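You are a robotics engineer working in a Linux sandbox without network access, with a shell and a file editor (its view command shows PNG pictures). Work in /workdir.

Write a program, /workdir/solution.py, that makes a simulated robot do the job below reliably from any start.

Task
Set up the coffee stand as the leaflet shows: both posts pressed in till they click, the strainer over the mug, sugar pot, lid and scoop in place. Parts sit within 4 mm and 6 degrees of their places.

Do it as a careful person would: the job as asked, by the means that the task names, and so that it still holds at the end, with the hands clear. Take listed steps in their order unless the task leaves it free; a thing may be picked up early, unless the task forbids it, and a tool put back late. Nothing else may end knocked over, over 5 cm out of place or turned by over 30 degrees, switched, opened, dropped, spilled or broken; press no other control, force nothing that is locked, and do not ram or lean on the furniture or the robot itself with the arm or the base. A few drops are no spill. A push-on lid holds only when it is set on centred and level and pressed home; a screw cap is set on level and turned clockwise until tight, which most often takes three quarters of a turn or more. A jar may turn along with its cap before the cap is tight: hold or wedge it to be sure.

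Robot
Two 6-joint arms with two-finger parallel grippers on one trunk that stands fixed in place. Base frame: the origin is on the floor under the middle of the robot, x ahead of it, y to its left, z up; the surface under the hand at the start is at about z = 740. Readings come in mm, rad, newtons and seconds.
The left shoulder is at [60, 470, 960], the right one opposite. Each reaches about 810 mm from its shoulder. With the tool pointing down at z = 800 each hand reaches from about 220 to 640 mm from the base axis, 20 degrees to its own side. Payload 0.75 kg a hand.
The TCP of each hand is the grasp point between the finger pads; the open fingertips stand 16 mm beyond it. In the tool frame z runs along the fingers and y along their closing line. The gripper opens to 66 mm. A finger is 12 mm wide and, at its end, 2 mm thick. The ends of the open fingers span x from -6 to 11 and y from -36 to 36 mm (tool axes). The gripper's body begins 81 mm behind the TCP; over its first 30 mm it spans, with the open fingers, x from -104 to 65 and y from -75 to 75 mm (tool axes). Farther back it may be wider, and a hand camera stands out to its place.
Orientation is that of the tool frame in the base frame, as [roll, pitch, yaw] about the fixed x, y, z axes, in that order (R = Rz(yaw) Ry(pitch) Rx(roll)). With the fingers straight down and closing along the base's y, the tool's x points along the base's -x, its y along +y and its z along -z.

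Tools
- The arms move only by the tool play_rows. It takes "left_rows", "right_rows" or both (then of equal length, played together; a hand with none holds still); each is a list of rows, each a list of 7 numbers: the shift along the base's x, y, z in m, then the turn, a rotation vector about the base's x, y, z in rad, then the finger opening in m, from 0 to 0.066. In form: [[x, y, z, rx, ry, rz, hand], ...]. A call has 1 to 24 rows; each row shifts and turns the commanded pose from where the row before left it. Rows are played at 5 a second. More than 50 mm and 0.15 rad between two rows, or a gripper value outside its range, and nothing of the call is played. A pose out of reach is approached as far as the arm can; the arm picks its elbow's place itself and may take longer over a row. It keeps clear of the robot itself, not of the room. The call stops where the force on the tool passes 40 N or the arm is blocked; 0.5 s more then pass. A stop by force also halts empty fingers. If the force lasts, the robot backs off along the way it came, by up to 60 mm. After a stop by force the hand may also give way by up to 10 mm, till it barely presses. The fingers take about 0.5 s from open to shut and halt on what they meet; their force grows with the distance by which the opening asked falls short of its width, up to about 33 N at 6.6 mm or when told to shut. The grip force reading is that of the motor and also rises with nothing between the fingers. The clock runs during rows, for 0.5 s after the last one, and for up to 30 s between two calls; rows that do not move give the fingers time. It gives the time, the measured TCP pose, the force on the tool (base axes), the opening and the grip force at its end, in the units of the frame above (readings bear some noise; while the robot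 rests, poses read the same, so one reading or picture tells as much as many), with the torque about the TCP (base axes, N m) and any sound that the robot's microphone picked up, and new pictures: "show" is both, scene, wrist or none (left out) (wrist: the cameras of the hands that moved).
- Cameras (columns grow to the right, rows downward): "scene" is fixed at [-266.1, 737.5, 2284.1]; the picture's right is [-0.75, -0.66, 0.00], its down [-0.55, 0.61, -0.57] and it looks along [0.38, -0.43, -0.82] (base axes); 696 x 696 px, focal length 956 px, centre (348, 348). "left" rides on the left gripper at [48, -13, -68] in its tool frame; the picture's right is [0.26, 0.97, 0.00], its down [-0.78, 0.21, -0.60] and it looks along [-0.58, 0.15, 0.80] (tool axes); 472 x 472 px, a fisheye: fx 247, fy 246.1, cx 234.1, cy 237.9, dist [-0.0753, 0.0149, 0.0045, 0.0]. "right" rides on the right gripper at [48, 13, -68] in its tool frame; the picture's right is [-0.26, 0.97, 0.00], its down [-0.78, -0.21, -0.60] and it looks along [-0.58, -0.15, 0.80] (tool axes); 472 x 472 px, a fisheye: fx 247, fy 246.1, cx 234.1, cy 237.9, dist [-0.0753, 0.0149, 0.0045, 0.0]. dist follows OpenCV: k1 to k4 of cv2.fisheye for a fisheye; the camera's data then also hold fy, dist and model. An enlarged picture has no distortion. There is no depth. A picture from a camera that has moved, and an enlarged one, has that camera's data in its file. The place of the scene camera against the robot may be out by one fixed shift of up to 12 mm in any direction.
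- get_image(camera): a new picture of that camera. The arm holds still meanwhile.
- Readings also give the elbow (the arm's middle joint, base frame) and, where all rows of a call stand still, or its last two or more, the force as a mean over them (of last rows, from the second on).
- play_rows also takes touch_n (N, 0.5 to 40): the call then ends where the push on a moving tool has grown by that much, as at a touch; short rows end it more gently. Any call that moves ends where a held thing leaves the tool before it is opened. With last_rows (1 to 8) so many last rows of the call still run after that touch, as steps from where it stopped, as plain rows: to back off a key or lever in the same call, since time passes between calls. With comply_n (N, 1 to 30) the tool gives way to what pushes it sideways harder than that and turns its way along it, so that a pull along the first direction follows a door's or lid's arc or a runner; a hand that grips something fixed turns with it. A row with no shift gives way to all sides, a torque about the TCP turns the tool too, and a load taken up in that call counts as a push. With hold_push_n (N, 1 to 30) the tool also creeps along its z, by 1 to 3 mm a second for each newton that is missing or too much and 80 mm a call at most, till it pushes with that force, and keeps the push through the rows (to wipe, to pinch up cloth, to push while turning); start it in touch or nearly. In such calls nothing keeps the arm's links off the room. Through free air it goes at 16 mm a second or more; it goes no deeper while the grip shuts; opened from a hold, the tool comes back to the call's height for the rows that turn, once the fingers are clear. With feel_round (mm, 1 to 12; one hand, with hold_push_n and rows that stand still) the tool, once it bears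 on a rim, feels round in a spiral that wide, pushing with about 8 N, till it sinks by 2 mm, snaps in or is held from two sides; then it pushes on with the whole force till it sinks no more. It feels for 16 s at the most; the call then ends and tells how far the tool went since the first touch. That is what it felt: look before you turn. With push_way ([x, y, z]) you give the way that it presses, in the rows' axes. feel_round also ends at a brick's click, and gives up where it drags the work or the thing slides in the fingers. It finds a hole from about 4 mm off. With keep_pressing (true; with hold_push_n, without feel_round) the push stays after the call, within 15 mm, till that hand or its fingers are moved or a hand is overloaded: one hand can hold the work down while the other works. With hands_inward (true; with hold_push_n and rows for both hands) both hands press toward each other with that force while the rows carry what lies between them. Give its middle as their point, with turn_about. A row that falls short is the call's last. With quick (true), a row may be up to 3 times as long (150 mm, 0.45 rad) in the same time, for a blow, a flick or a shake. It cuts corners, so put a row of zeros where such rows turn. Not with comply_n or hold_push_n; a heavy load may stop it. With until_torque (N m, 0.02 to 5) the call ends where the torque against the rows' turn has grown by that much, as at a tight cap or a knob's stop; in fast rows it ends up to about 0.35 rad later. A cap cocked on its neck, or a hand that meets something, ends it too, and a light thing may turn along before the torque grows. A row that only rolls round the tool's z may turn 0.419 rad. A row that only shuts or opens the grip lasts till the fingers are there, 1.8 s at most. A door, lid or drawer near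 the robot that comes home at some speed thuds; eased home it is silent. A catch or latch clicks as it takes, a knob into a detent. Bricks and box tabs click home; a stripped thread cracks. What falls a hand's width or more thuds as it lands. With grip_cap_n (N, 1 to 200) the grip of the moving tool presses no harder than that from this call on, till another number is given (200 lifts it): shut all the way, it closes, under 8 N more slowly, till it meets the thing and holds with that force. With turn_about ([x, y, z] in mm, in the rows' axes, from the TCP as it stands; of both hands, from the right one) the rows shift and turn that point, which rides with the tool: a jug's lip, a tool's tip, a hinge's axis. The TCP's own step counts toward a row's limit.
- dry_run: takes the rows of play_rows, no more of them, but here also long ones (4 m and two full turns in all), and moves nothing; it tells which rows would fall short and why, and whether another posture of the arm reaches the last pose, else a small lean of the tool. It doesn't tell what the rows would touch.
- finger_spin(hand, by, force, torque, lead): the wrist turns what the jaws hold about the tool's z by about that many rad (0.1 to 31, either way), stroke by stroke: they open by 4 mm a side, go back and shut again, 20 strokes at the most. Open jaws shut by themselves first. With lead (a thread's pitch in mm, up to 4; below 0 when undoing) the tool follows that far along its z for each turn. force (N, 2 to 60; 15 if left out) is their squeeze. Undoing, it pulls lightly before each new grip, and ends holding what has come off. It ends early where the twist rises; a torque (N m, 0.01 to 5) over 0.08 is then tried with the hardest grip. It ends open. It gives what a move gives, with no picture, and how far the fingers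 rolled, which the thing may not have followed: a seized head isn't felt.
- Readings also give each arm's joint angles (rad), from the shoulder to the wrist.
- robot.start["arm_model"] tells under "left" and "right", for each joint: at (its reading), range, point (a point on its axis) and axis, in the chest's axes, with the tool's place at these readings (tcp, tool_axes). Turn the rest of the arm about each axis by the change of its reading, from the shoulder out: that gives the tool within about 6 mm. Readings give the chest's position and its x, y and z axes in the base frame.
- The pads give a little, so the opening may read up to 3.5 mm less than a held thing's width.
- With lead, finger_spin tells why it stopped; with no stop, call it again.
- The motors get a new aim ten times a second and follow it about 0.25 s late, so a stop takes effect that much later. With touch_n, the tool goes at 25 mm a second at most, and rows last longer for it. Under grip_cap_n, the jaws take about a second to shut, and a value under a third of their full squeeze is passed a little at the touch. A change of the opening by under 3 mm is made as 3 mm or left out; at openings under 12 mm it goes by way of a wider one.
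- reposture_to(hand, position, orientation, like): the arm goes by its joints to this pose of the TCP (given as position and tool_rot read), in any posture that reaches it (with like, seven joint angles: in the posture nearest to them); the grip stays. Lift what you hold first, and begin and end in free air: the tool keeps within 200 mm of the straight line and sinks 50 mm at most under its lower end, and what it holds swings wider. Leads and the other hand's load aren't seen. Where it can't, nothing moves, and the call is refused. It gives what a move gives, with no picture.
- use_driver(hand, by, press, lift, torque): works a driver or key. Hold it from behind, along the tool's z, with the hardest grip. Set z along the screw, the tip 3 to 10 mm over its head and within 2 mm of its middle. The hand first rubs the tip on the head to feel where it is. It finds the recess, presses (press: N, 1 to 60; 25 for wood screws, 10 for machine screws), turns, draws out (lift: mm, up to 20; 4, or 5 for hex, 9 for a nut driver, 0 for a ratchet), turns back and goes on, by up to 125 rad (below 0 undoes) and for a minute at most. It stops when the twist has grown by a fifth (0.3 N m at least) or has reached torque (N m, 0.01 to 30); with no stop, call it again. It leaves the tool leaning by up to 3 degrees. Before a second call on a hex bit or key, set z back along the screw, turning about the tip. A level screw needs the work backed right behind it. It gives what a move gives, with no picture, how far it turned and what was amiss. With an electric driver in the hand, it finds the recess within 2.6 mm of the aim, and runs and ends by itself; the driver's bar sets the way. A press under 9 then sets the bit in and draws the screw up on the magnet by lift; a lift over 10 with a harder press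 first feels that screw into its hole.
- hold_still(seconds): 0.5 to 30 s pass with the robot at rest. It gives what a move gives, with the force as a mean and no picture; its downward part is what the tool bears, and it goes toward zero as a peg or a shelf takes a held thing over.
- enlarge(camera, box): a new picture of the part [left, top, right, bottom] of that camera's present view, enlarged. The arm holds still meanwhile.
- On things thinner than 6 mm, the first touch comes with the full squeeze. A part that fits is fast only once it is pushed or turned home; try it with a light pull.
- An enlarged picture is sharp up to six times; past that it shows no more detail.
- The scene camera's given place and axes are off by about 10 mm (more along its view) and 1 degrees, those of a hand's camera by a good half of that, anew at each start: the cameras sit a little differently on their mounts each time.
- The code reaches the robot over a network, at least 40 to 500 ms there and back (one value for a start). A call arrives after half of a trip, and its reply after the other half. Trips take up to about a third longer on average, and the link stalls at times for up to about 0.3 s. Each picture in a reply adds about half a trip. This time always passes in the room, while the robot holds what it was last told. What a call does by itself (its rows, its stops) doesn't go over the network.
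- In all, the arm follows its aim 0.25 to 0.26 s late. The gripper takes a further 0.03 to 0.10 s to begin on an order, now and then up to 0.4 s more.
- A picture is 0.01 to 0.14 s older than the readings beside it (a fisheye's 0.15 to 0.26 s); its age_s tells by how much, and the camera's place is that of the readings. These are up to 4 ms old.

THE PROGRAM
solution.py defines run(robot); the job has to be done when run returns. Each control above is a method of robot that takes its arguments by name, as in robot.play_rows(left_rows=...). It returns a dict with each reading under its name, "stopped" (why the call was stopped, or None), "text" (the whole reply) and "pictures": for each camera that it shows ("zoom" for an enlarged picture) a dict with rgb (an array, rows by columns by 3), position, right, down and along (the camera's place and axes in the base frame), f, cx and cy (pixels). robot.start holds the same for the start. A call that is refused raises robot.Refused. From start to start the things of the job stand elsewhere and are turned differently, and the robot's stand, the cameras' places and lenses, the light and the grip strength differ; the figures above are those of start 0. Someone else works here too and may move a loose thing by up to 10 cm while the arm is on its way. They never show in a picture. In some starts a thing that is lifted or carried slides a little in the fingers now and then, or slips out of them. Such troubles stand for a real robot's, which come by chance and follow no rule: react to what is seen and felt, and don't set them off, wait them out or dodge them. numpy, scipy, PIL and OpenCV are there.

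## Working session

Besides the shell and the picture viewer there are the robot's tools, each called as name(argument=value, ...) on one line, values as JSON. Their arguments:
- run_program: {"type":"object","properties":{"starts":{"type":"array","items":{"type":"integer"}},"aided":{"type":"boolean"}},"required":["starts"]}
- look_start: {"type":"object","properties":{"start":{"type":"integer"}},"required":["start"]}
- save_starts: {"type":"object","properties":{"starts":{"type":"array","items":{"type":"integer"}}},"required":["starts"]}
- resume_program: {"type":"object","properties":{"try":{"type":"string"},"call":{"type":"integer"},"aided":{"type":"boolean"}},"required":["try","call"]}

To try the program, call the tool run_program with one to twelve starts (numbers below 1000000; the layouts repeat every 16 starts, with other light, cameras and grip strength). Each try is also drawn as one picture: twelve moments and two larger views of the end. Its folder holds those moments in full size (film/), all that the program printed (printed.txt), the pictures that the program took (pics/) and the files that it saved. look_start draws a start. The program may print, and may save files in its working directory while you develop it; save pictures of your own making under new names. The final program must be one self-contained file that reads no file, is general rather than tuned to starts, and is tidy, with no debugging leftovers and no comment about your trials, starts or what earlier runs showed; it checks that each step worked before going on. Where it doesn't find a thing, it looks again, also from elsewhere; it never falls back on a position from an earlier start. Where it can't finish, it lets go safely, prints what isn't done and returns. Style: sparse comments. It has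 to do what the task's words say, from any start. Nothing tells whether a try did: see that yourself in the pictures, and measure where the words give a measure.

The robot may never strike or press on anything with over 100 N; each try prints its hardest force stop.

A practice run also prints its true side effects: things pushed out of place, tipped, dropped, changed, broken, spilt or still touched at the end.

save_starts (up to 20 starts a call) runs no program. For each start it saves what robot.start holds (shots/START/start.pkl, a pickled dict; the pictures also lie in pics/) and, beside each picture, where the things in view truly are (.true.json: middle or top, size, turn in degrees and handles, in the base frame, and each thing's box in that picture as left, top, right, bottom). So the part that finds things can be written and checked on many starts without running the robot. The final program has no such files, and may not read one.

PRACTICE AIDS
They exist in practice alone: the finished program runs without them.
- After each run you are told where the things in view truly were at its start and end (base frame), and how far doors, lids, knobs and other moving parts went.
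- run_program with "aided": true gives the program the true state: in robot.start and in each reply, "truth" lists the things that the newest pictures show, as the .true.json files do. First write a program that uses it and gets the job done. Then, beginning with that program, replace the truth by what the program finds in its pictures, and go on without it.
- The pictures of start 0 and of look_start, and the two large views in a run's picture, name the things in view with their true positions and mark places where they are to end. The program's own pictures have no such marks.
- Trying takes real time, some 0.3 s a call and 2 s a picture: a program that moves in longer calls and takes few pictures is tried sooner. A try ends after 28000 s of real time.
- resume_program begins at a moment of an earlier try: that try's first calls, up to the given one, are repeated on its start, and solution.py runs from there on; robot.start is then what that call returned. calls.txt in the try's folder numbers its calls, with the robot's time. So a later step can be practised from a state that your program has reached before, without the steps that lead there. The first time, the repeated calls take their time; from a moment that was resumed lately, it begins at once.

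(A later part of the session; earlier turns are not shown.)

View /tmp/a.png

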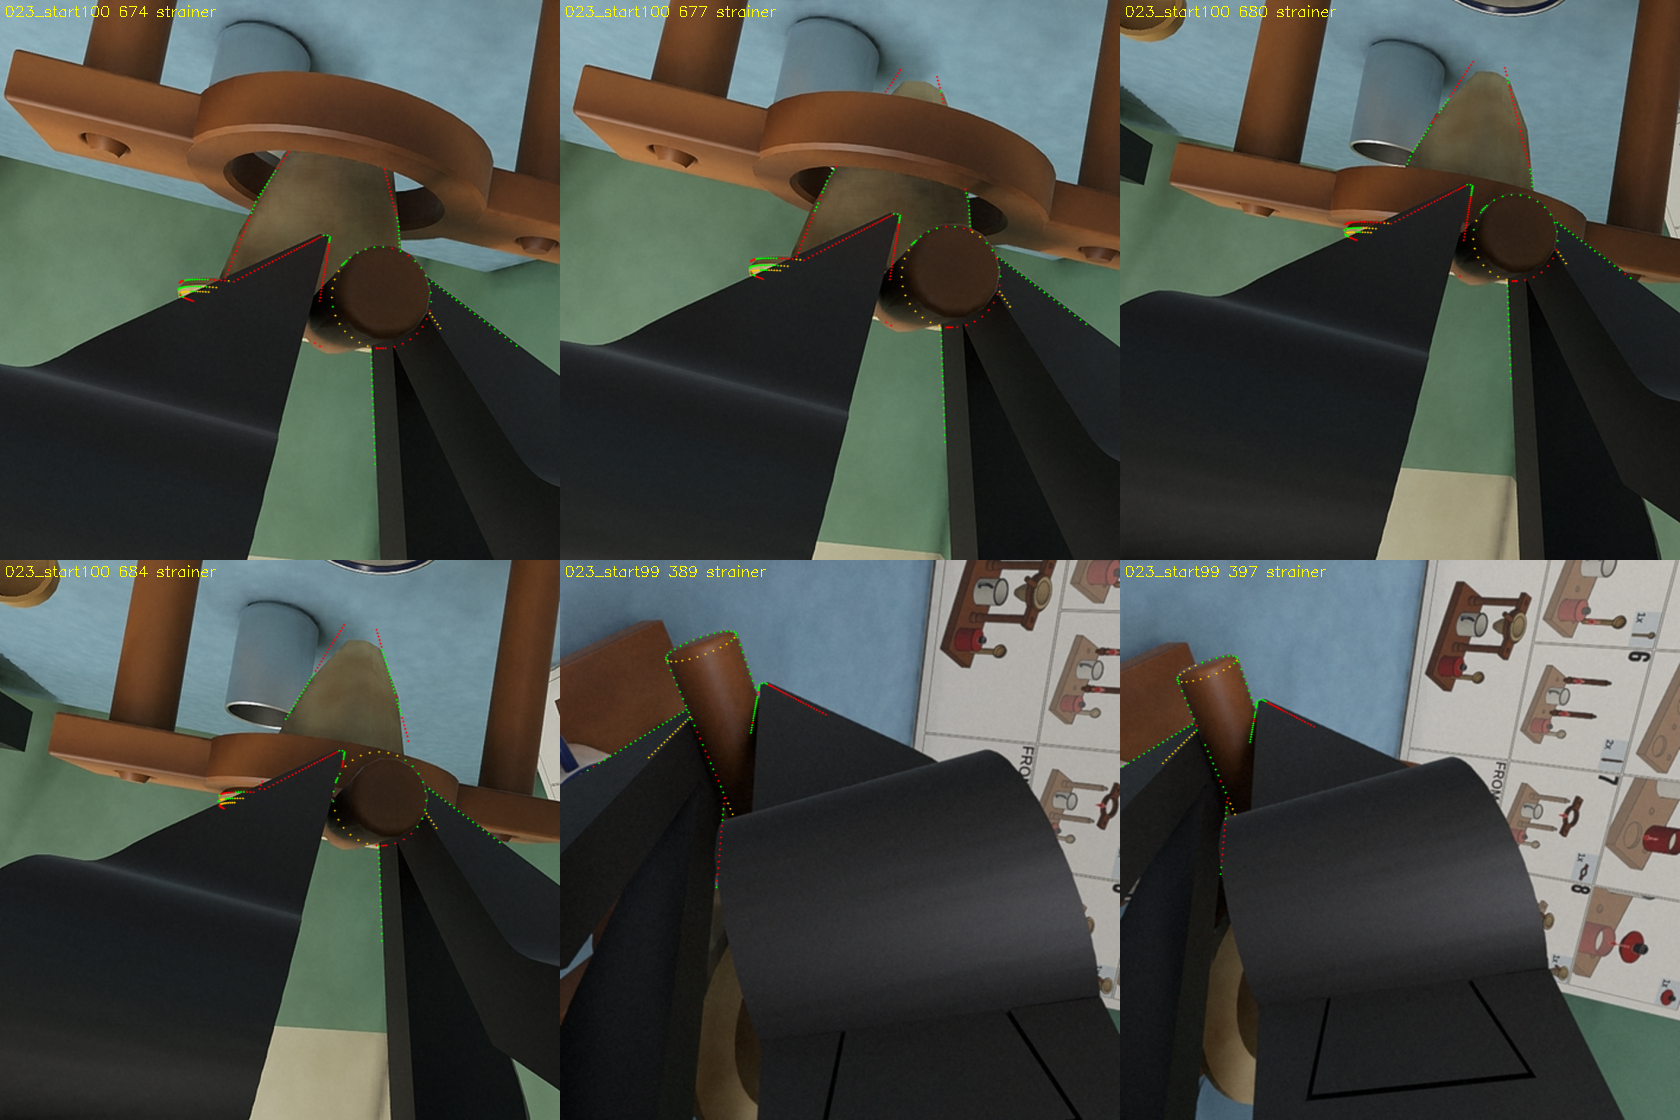

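```bash
cd /workdir; ls; wc -l src/*; cat src/h_job.py
```

```text
dev
dev_old
pics
runs
shots
solution.py
src
src_old
src_v2
src_v3
src_v4
src_v5
src_v6
src_v7
src_v8
start0
   100 src/a_geom.py
   155 src/b_shape.py
   115 src/c_parts.py
   222 src/d_view.py
   265 src/e_arm.py
   603 src/f_world.py
   450 src/g_plan.py
   612 src/h_job.py
  2522 total


# ---------------------------------------------------------------- the job

# Where the left hand stands to look over the table: x, y, z, heading, lean and roll. The right one mirrors it.
LOOKOUTS = [(300, 400, 1070, 0, -5, 0), (510, 390, 1040, -25, 5, 25), (450, 150, 1020, -20, 0, -10), (270, 130, 1040, -45, -8, 10)]
FURTHER_LOOKOUTS = [(580, 260, 1000, 10, 15, 0), (540, 520, 1020, -50, 0, 0), (330, 0, 990, -20, 15, 0), (300, 330, 1020, -90, 0, 30)]
# Shifts for new tries at a hole: along the line of sight, where a picture tells least, and across it.
ASIDE = np.array([(0, 0, 0), (0, 0, 0), (-1.6, 0, 0), (1.6, 0, 0), (0, 1.4, 0), (0, -1.4, 0), (-3.3, 0, 0), (3.3, 0, 0),
                  (0, 2.9, 0), (0, -2.9, 0)])


class Stuck(Exception):
    """A step cannot be done."""


class NoRoute(Stuck):
    """No chain of carries leads there, as things stand."""


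class Job:
    def __init__(self, robot):
        self.arms = [Arm(robot, side) for side in ("left", "right")]
        self.world = World(self.arms)
        self.shunned, self.troubles = [], {}

    @contextlib.contextmanager
    def attempt(self):
        """Ends at a setback, which the next attempt is to make good."""
        try:
            yield
        except Setback as setback:
            note("SETBACK", setback)
            if isinstance(setback, Lost):
                self.forget(setback.thing)

    def lookout(self, arm, place):
        x, y, z, heading, lean, roll = place
        R = rot_z(-arm.sign * heading * DEG) @ rot_y(-lean * DEG) @ DOWN @ rot_z(arm.sign * roll * DEG)
        return arm.solve(pose(R, (x, -arm.sign * y, z)))

    def finger_view(self, arm):
        return arm.shoot(apply(arm.tool, [p for side in (1, -1) for p in finger_corners(arm.opening, side, -8, 30)]))

    def survey(self):
        """Looks over the table from above, calibrating each camera by its fingers on the way."""
        w, views = self.world, []
        for arm in self.arms * 2:
            if np.abs(arm.q - PARK).max() > 0.1:
                with self.attempt():
                    arm.send([arm.aim + arm.inverse(shifted(arm.read, max(0.0, 1060 - arm.read[2, 3]) * Z)) - arm.q])
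                with self.attempt():
                    arm.resync(PARK)
        for arm in self.arms:
            wide, close = [], []
            for k, place in enumerate(LOOKOUTS):
                arm.grip = 30 if k == 1 else OPEN
                arm.go(np.linspace(arm.q, self.lookout(arm, place), 8)[1:], rest=4)
                wide.append(arm.shoot())
                if k < 2:
                    close.append(self.finger_view(arm))
            arm.go(np.linspace(arm.q, PARK, 8)[1:])
            w.balance_white(arm, wide)
            for view in wide + close:
                view.develop()
            for view in close:
                w.sight_fingers(view)
            views += wide
        w.find_all(views)

    # ------------------------------------------------------------ going and looking

    def park(self, arm):
        if np.abs(arm.q - PARK).max() > 0.1:
            arm.go(find_way(self.world, arm, PARK), rest=0)
            arm.resync(PARK)

    def travel(self, arm, T):
        q = arm.solve(T)
        if not within(q):
            raise Setback("the %s arm cannot reach that far" % arm.side)
        self.park(self.arms[arm is self.arms[0]])
        arm.go(find_way(self.world, arm, q), 30 if arm.held else 40, 4)
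        self.world.drift(arm)

    def above(self, arm, T, heights):
        """The first of these heights over T that the arm reaches with room to spare."""
        room = self.world.room()
        for height in heights:
            U = shifted(T, height * Z)
            if np.isfinite(strain(arm, U)) and room.hand_gap(arm, arm.solve(U), arm.grip) > 8:
                return U
        return T

    def frame(self, arm, *clouds, margin=8.0):
        P = np.vstack(clouds)
        return arm.shoot(np.vstack([P + d for d in np.vstack([np.eye(3), -np.eye(3)]) * margin]))

    def check_scene(self, view, *but):
        """Looks anew for each thing in the view that is not where it was."""
        w = self.world
        for thing in w.known(*but, w.leaflet, w.beaker):
            if not thing.holder and view.inside(view.project(thing.middle), 25) and w.sight(view, thing) is False:
                if thing.quality < 0.3 and not thing.support:
                    w.look_for(thing, [view], thing.middle, 1.3)

    def forget(self, thing):
        """Gives up a thing's place, or the belief that it is in the hand."""
        arm = thing.holder
        if thing.T is not None:
            thing.last = Spot(thing.pose)
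        thing.T = thing.holder = thing.support = None
        thing.depth, thing.astray = 0.0, thing in self.world.parts
        if arm:
            arm.held = None
            with contextlib.suppress(Setback):
                arm.set_grip(thing.grip.opening, 3)
                arm.glide(arm.tool @ pose(p=-thing.grip.standoff * Z))

    def stands(self):
        """The free hands' lookouts."""
        return [(arm, arm.tool_at(self.lookout(arm, place))) for arm in self.arms for place in LOOKOUTS + FURTHER_LOOKOUTS
                if not arm.held]

    def seats(self, thing):
        """The holes and recesses that may have caught a lost part."""
        w, goal = self.world, thing.goal
        seats = [goal] if goal and all(guide.T is not None for guide in goal.guides) else []
        return seats + (w.sockets(w.base, w.block) if thing.kind in (POST, SCOOP) else [])

    def search(self, thing):
        """Looks over the table for a thing whose place is not known. A part has to be seen close up from two sides."""
        w, stands, close = self.world, self.stands(), []
        inquiry = Inquiry(w, thing, self.seats(thing))
        point = apply(thing.last.T, thing.kind.mid) if thing.last else np.array([500, 0, TABLE_Z])
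        while stands:
            arm, T = stands.pop(np.argmin([oversight(T, point) for _, T in stands]))
            with self.attempt():
                arm.grip = OPEN
                self.travel(arm, T)
                view = arm.shoot()
                self.check_scene(view)
                if thing not in w.parts:
                    if w.look_for(thing, [view], least=1.2):
                        return
                elif inquiry.consider([view], False):
                    close = [self.frame(arm, apply(inquiry.guess[0], thing.kind.hull), margin=22)] + close[:2]
                    votes = sorted(inquiry.consider(close, True) + [0, 0])
                    if votes[-2] > (0.3 if len(stands) > 11 else 0.2):
                        thing.astray = True
                        return inquiry.conclude(close)
                    if votes[-1] > 0.3:
                        point = apply(inquiry.guess[0], thing.kind.mid)
        thing.last = None

    def locate(self, *needed):
        """Searches for these things, where they are not known, and for whatever has gone missing."""
        for thing in self.world.things:
            if thing.T is None and (thing.last or thing in needed):
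                self.search(thing)
            if thing.T is None and thing in needed:
                raise Stuck("the %s is nowhere to be seen" % thing.name)

    def watch(self, arm, thing, margin):
        """A close look at a thing that is about to be taken."""
        w, before = self.world, thing.T
        view = self.frame(arm, thing.cloud, margin=margin)
        if thing is w.scoop:
            w.turn_over(view, thing)
        seen = w.sight(view, thing, least=0.5 if margin > 5 else 0.35)
        if seen is False and (thing.support or not w.look_for(thing, [view, arm.shoot()], thing.middle, 1.25)):
            raise Lost(thing)
        if seen and thing.kind.handle:
            w.aim_handle(thing, [view])
        change = between(before, thing.T)
        if thing.snug and margin > 5:
            raise Replan("the %s is in its place after all" % thing.name)
        if norm(change[:3]) > 25 or (thing.kind.fold and norm(change[3:]) > 0.25):
            raise Replan("the %s lies elsewhere" % thing.name)

    def watch_held(self, arm, view):
        """Updates where the held thing sits in the fingers."""
        w, thing = self.world, arm.held
        w.follow_slip(view, thing)
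        for slack, gate in ((0.15, 12), (1.5, 30), (12, 40)):
            w.slacken(thing, slack * np.array([0.4, 0.08, 0.5, 0.004, 0.015, 0.005]))
            if w.sight(view, thing, gate=gate) is not False:
                break

    # ------------------------------------------------------------ taking and leaving

    def take(self, thing, leg):
        """Brings the fingers round the thing, guided by the hand's camera, and shuts them."""
        w, arm, grip = self.world, leg.arm, leg.grip
        local = inv(thing.T) @ leg.pick

        def target(back):
            return thing.T @ local @ pose(p=-back * Z)

        arm.grip = grip.opening
        self.travel(arm, self.above(arm, target(grip.standoff), (80, 55, 30)))
        self.check_scene(arm.shoot(), thing)
        self.watch(arm, thing, 20)
        self.travel(arm, target(grip.standoff))
        self.watch(arm, thing, 8)
        try:
            arm.settle(target(grip.standoff), near=1.5, tilt=0.03)
            arm.glide(target(7), touch_n=24)
            self.watch(arm, thing, 5)
            arm.settle(target(5), near=1.2, tilt=0.05)
            arm.close_in(target(0))
            if headroom(target(0), grip.opening)[0] < -1:  # a tipped hand has room to sink only when half shut
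                arm.set_grip(grip.width + 3, 3)
            if norm(between(arm.tool, target(0))[:3]) > 2 or arm.grip < grip.opening:
                arm.close_in(target(-0.5))
            if grip.dip:
                arm.close_in(shifted(target(0), -grip.dip * Z))
            note("  at", between(arm.tool, target(0))[:3], arm.force)
            arm.set_grip(0, 5)
            if abs(arm.opening - grip.width + 1) > 4 or arm.opening < 0.3:
                raise Setback("the fingers shut to %.0f mm on the %s" % (arm.opening, thing.name))
        except Setback:
            arm.set_grip(grip.opening, 3)
            arm.glide(arm.tool @ pose(p=-grip.standoff * Z))
            raise
        if thing.rest is HANGING:
            w.put(w.beaker, flat_pose(*thing.T[:2, 3], TABLE_Z), (1, 1, 1, 0.01, 0.01, 0.01), BEAKER.rests[0], by=arm)
        T = inv(arm.tool) @ thing.T
        T[1, 3] -= (T @ local)[1, 3]
        w.put(thing, T, np.full(6, 1e-3), holder=arm)
        w.slacken(thing, IN_HAND)
        arm.held, arm.width, thing.grip = thing, arm.opening, grip

    def pick(self, thing, leg):
        arm, lift = leg.arm, Spot(thing.T, None, thing.depth).lift
        self.take(thing, leg)
        thing.depth = 0.0
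        arm.glide(shifted(arm.tool, lift * Z), 8)
        self.watch_held(arm, self.frame(arm, thing.cloud))

    def place(self, thing, leg):
        w, arm, spot = self.world, leg.arm, leg.spot
        twist = inv(spot.T) @ leg.drop @ thing.T

        def target(up):
            return shifted(spot.T @ twist, up * Z) @ inv(thing.T)

        def look(wide=False):
            ring = apply(spot.T, [(x, y, spot.depth) for x in (-40, 40) for y in (-40, 40)])
            low = thing.cloud[thing.cloud[:, 2] < thing.cloud[:, 2].min() + (70 if thing.kind is POST else 110)]
            view = arm.shoot() if wide else self.frame(arm, low, ring)
            self.watch_held(arm, view)
            for guide in spot.guides:
                if w.sight(view, guide) is False and wide and guide.quality < 0.3 and guide in (w.base, w.block):
                    raise Lost(guide)

        self.travel(arm, self.above(arm, target(spot.lift), (30, 15)))
        if spot.support:
            look(True)
            look()
            if isinstance(spot, Stroke):
                return self.draw(arm, thing, spot, target, look)
            if isinstance(spot, Bridge):
                self.peek(arm, target(spot.lift + 8), 45 * spot.T[:3, 1], look)
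            if spot.depth > 20:
                arm.settle(target(spot.depth + 9), thing.T[:3, 3], 1.5)
                look()
            self.insert(arm, thing, spot, target, look)
        else:
            view = arm.shoot()
            self.check_scene(view)
            self.watch_held(arm, self.frame(arm, thing.cloud))
            low = max(-0.5, -headroom(target(0), arm.opening)[0])
            arm.settle(target(low + 4.5), thing.T[:3, 3], 2.0, 0.025)
            arm.close_in(target(low), thing.T[:3, 3])
        self.let_go(arm, spot)

    def peek(self, arm, T, across, look):
        """Looks from either side of T at what the held thing hides there."""
        room = self.world.room()
        for U in (shifted(T, across), shifted(T, -across)):
            if np.isfinite(strain(arm, U)) and room.hand_gap(arm, arm.solve(U), arm.opening) > 10:
                arm.glide(U, 15, 4)
                look(True)
        arm.glide(T, 15, 0)

    def insert(self, arm, thing, spot, target, look):
        """Lowers the held thing into its spot. Where it stands up on the rim, it is lifted and tried a little aside."""
        def height():
            return thing.pose[2, 3] - spot.T[2, 3]

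        entry, tilt = min(spot.depth, 20), 0.012 if thing.kind is YOKE else 0.025
        sight = (thing.pose - arm.tool @ arm.camera)[:2, 3]
        for aside in ASIDE @ rot_z(math.atan2(sight[1], sight[0])).T:
            self.watch_held(arm, self.frame(arm, thing.cloud))
            arm.settle(shifted(target(entry + 9), aside), thing.T[:3, 3], 3.0, tilt)
            look()
            trim = arm.trim.copy()
            for up in (5.5, 3):
                arm.close_in(shifted(target(entry + up), aside), thing.T[:3, 3], 0.7)
                note("  stair", height() - entry, (thing.pose[:3, 3] - spot.T[:3, 3] - aside)[:2])
            look()
            foot = thing.T[:3, 3]
            if norm((thing.pose[:3, 3] - spot.T[:3, 3] - aside)[:2]) > 0.9 or height() > entry + 4.2:
                arm.close_in(shifted(target(entry + 1.7), aside), foot, 0.7)
                note("  stair", height() - entry, (thing.pose[:3, 3] - spot.T[:3, 3] - aside)[:2])
            if height() > entry + 4.2:  # it has touched early, so the arm fell short for no fault of its own
                arm.trim = trim
            else:
                arm.close_in(shifted(target(entry - 5), aside), foot)
            if -2.3 <= height() - entry < -0.9:
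                note("  nudge", height() - entry)
                arm.close_in(shifted(target(entry - 9), aside), foot)
            note("entry", height() - entry, (thing.pose[:3, 3] - spot.T[:3, 3])[:2], arm.force)
            if height() < entry - 2.3:
                down = shifted(target(0), (thing.pose[:3, 3] - spot.T[:3, 3]) * [1, 1, 0])
                arm.follow(arm.line(shifted(down, -1.5 * Z)), 4, 2)
                note("down", height(), arm.force)
                if height() > 2.2 and thing.kind is STRAINER:
                    arm.close_in(down, foot)
                elif height() > 2.2 and thing.kind is not POST:
                    arm.press(down, foot, -6 * Z)
                    note("pressed", height(), arm.force)
                if height() < (5.5 if thing.kind in (POST, STRAINER) else 2.8):
                    break
            if thing.fast:
                break
            arm.inch(foot, max(5.0, entry + 9 - height()) * Z)
        else:
            arm.glide(shifted(arm.tool, 15 * Z))
            raise Setback("the %s does not go in" % thing.name)
        if spot.clicks and not thing.fast:
            self.push_home(arm, thing, down, (11, 16, 22))
        elif spot is thing.goal and thing.kind in (LID, STRAINER):
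            self.centre(arm, thing, target, look)
        arm.relax()
        look()
        note("seen", between(spot.T, thing.pose) * [1, 1, 1, 57, 57, 57])

    def centre(self, arm, thing, target, look):
        """Lifts the held thing a little and sets it down anew, till it sits in the middle of its play."""
        for _ in range(3):
            look()
            note("  centre", (thing.pose - thing.goal.T)[:3, 3], arm.force)
            if norm((thing.pose - thing.goal.T)[:2, 3]) < 1.4:
                return
            for up, learn in ((5, 0.7), (3, 0), (-1, 0)):
                arm.close_in(target(up), thing.T[:3, 3], learn)

    def push_home(self, arm, post, T, forces):
        """Presses the post in with growing force till it clicks, or slides in the fingers."""
        for force in forces:
            stopped = arm.press(T, post.T[:3, 3], -force * Z)
            note("press", force, arm.tool[2, 3] - T[2, 3], arm.force, stopped, post.fast)
            if post.fast or stopped or arm.tool[2, 3] < T[2, 3] - 5:
                break

    def draw(self, arm, post, stroke, target, look):
        """Lowers the post's foot behind a thing and pulls that along."""
        w, thing, foot, way = self.world, stroke.support, post.T[:3, 3], unit(stroke.pull)
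        arm.settle(target(10), foot, 2.0, 0.025)
        look()
        for up in (4, 0):
            arm.close_in(target(up), foot, 0.7)
        start = post.pose[:3, 3]
        arm.follow(arm.line(shifted(target(0), stroke.pull)), 5, 3, touch_n=20)
        note("drawn", post.pose[:3, 3] - start, post.pose[2, 3] - TABLE_Z, arm.force)
        drawn = max(0.0, (post.pose[:3, 3] - start) @ way - 10)
        w.put(thing, shifted(thing.T, way * drawn), (8, 8, 1, 0.01, 0.01, 0.3), thing.rest, by=arm)
        arm.glide(shifted(arm.tool, 30 * Z - 10 * way), 8)
        w.look_for(thing, [self.frame(arm, thing.cloud, margin=35)], thing.middle, 1.25)

    def let_go(self, arm, spot):
        w, thing = self.world, arm.held
        T, grip = thing.pose, thing.grip
        arm.held = None
        arm.set_grip(grip.opening, 4)
        thing.depth, thing.astray = spot.depth, not spot.support and spot.rest is None
        doubt = np.array([1, 1, 1, 0.03, 0.03, 0.04]) * (1 + 2 * thing.astray)
        w.put(thing, spot.T if thing.fast else T, doubt, spot.rest, support=spot.support, by=arm)
        thing.level()
        arm.glide(arm.tool @ pose(p=-grip.standoff * Z), 8, 4)
        view = self.frame(arm, thing.cloud, margin=25)
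        for guide in spot.guides:
            w.sight(view, guide)
        if spot.support and not thing.fast:
            thing.T = spot.settled(thing.T)
            thing.seat = inv(spot.support.T) @ thing.T
        if thing is w.scoop:
            w.turn_over(view, thing)
        if w.sight(view, thing) is False and not thing.fast:
            raise Lost(thing)

    def press_again(self, post):
        """Presses on the shoulder of a post that stands in its hole but has not clicked."""
        w = self.world
        leg = find_route(w, w.room(post), post, [post.goal], [], self.shunned, pin_grips() + grips_of(POST))
        if not leg:
            raise NoRoute("no hand gets at the post to press it")
        self.shunned.append((leg.arm, leg.pick))
        self.take(post, leg)
        self.push_home(leg.arm, post, shifted(leg.arm.tool, -3 * Z), (13, 19, 25, 31))
        leg.arm.relax()
        self.watch_held(leg.arm, self.frame(leg.arm, post.cloud))
        self.let_go(leg.arm, post.goal)

    # ------------------------------------------------------------ routes

    def stops(self, thing, room):
        """Where the thing may wait between two grips."""
        w, upset = self.world, thing.astray and thing.rest is None
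        stops = table_spots(w, thing, room, thing.kind.rests + thing.kind.falls * upset)
        if thing.kind is STRAINER and w.beaker.T is not None:
            stops += Spot(pose(p=BEAKER_TOP * Z), w.beaker, SOCK).turns(0)
        if thing.kind is POST:
            stops += w.sockets(w.base, w.block)
        if thing.kind is SCOOP:
            stops += [turn for spot in w.sockets(w.base, w.block) for turn in spot.turns(0.5)[::2]]
        return stops

    def plan(self, thing, goals, without=()):
        """The first leg of a route to one of the goals, or None."""
        room = self.world.room(thing, *without)
        route = functools.partial(find_route, self.world, room, thing, shunned=self.shunned)
        leg = route(goals, [])
        if not goals or (leg and leg.cost < REGRIP + 0.3 + min(goal.toll for goal in goals)):
            return leg
        stops = self.stops(thing, room)
        if thing.kind.fold == 1 and thing.goal in goals:
            stops += thing.goal.turns(0)
        upset = thing.astray and thing.goal in goals and tilt_of(thing.pose) > 100 * DEG
        brinks = table_spots(self.world, thing, room, thing.kind.brinks * upset)
        for gap in (2.5, -3) if thing.tight or thing.holder else (2.5,):
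            leg = route(goals, stops, least_gap=gap) or leg or (route(brinks, stops, least_gap=gap) if brinks else None)
            if leg:
                return leg
        return None

    def carry(self, thing, goals):
        """Takes the thing to one of the goals, by as many legs and new tries as that needs."""
        for tried in range(16):
            with self.attempt():
                self.locate(thing, *(guide for goal in goals for guide in goal.guides))
                if thing.fast or (tried and any(goal.holds(thing) for goal in goals)):
                    return
                leg, held = self.plan(thing, goals), bool(thing.holder)
                if not leg:
                    raise NoRoute("no hand can bring the %s there" % thing.name)
                try:
                    (self.place if held else self.pick)(thing, leg)
                except Setback as setback:
                    if not isinstance(setback, (Replan, Lost)):
                        self.shunned.append((leg.arm, leg.drop if held else leg.pick))
                    raise
                if held and leg.spot in goals:
                    return
        raise Stuck("the %s did not get there" % thing.name)

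    def places_aside(self, other, leg):
        """The stops at which the other thing leaves the leg's route free."""
        return [spot for spot in self.stops(other, self.world.room(other)) if leg.passes(apply(spot.T, other.kind.cloud))]

    def make_room(self, thing):
        """Moves one or two other loose parts aside, if that opens a route for the thing."""
        ends = thing.middle, thing.goal.T[:3, 3]
        gaps = {part: min(norm((part.middle - end)[:2]) for end in ends) for part in self.world.parts
                if part is not thing and part.T is not None and not part.done and not part.fast}
        loose = sorted((part for part in gaps if gaps[part] < 320), key=gaps.get)[:4]
        if not loose or not self.plan(thing, [thing.goal], loose):
            return False
        for group in [*itertools.combinations(loose, 1), *itertools.combinations(loose, 2)]:
            leg = self.plan(thing, [thing.goal], group)
            for other in group if leg else ():
                places = self.places_aside(other, leg) if not leg.passes(other.cloud) else []
                if places and self.plan(other, places):
                    self.carry(other, places)
                    return True
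        return False

    def rake(self, thing):
        """Draws a thing that no hand can take into reach, with a loose post for a rake."""
        w = self.world
        if thing.cloud[:, 2].min() > TABLE_Z + 5 or self.plan(thing, self.stops(thing, w.room(thing))):
            return False
        goals = strokes(w, thing)
        legs = {post: self.plan(post, goals) for post in w.posts if post is not thing and post.T is not None and not post.fast}
        post = min(filter(legs.get, legs), key=lambda post: legs[post].cost, default=None)
        if post:
            self.carry(post, goals)
            leg = self.plan(thing, [thing.goal])
            self.carry(post, (leg and self.places_aside(post, leg)) or w.sockets(w.block, w.base))
        return bool(post)

    def open_route(self, thing):
        """Moves other parts aside, failing that lets the hand pass closer, and failing that rakes."""
        if self.make_room(thing):
            return True
        tight, thing.tight = thing.tight, True
        return not tight or self.rake(thing)

    def set_down(self):
        """Frees the hands: to a proper stop if they can, else onto whatever lies below."""
        for arm in self.arms:
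            if arm.held:
                with contextlib.suppress(Stuck):
                    self.carry(arm.held, self.stops(arm.held, self.world.room()))
            if arm.held:
                room, P = self.world.room(), arm.held.cloud
                drop = (P[:, 2] - np.maximum(room.heights[room.cells(P)], TABLE_Z)).min()
                with self.attempt():
                    arm.glide(shifted(arm.tool, -max(0, min(drop, *headroom(arm.tool, arm.opening))) * Z), 8)
            if arm.held:
                self.forget(arm.held)

    # ------------------------------------------------------------ the steps

    def steps(self):
        """The leaflet's steps, as a part and its goal."""
        w, floor, left = self.world, BASE_TOP - RECESS, self.arms[0].shoulder
        yield w.mug, Spot(flat_pose(*MUG_SPOT, floor), w.base, RECESS)
        yield w.pot, Spot(flat_pose(*POT_SPOT, floor), w.base, RECESS)
        yield w.lid, Spot(flat_pose(0, 0, POT_TOP - LID_PLUG), w.pot, LID_PLUG)
        yield w.scoop, Spot(flat_pose(*SCOOP_SPOT, BASE_TOP - SCOOP_HOLE), w.base, SCOOP_HOLE)
        self.locate(w.base)
        holes, posts = [Spot(flat_pose(*hole, BASE_TOP - PEG), w.base, PEG, clicks=True) for hole in POST_SPOTS], list(w.posts)
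        for hole in sorted(holes, key=lambda hole: -norm(hole.T[:3, 3] - left)):
            posts.sort(key=lambda post: (not hole.holds(post, 8), any(other.holds(post, 8) for other in holes),
                                         np.inf if post.T is None else norm(post.middle - left)))
            yield posts.pop(0), hole
        yield w.yoke, Bridge(w.base, w.posts)
        yield w.strainer, Cradle(w.base, w.yoke)

    def finish(self, thing):
        """Works at one step till the part is seen in its place."""
        thing.checked = False
        for tried in range(8):
            with self.attempt():
                self.locate(thing, *thing.goal.guides)
                if thing.snug or (thing.done and tried > 2):
                    break
                try:
                    if thing.goal.clicks and not thing.fast and thing.goal.holds(thing, 6):
                        self.press_again(thing)
                    else:
                        self.carry(thing, [thing.goal])
                except NoRoute:
                    if thing.holder:
                        self.set_down()
                    elif not self.open_route(thing):
                        raise
        if not thing.done:
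            raise Stuck("it would not stay in its place")
        thing.checked = True

    def inspect(self):
        """Looks at the stand with each hand, and gives up the place of a part that neither sees there."""
        w = self.world
        misses = {part: 0 for part in w.parts if part.done}
        for arm in self.arms if misses else ():
            with self.attempt():
                arm.grip = OPEN
                self.travel(arm, min((T for other, T in self.stands() if other is arm), key=lambda T: oversight(T, w.base.middle)))
                view = self.frame(arm, w.base.cloud, *(part.cloud for part in misses), margin=15)
                w.sight(view, w.base)
                for part in misses:
                    seen = w.sight(view, part)
                    misses[part] += -1 if seen else seen is False and part.quality < 0.3
        for part in misses:
            if misses[part] > 0:
                self.forget(part)

    def work(self):
        self.survey()
        for _ in range(3):
            for thing, goal in self.steps():
                thing.goal = goal
                ready = all(guide.fast or guide.goal.holds(guide, 6) for guide in goal.guides if guide.goal)
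                if ready and not thing.done and not any(part.support is thing for part in self.world.parts if thing.T is not None):
                    try:
                        self.finish(thing)
                        note("=====", thing.name)
                    except Stuck as stuck:
                        note("=====", thing.name, stuck)
                        self.troubles[thing] = stuck
                        self.set_down()
            self.inspect()
            if all(part.done for part in self.world.parts):
                return

    def withdraw(self):
        self.set_down()
        for arm in self.arms * 2:
            with self.attempt():
                self.park(arm)


def oversight(T, point):
    """How far a point lies from the middle of what a hand at the lookout T sees."""
    return norm((apply(T, (-80, 0, 280)) - point)[:2])


def run(robot):
    job = Job(robot)
    try:
        job.work()
    except (Setback, Stuck, ArithmeticError, ValueError) as trouble:
        note('=====', 'ABORT', traceback.format_exc())
        print("Stopped:", trouble)
    job.withdraw()
    for part in job.world.parts:
        if not part.done:
            print("Not done: the %s (%s)" % (part.name, job.troubles.get(part, "it was not seen in its place")))
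```

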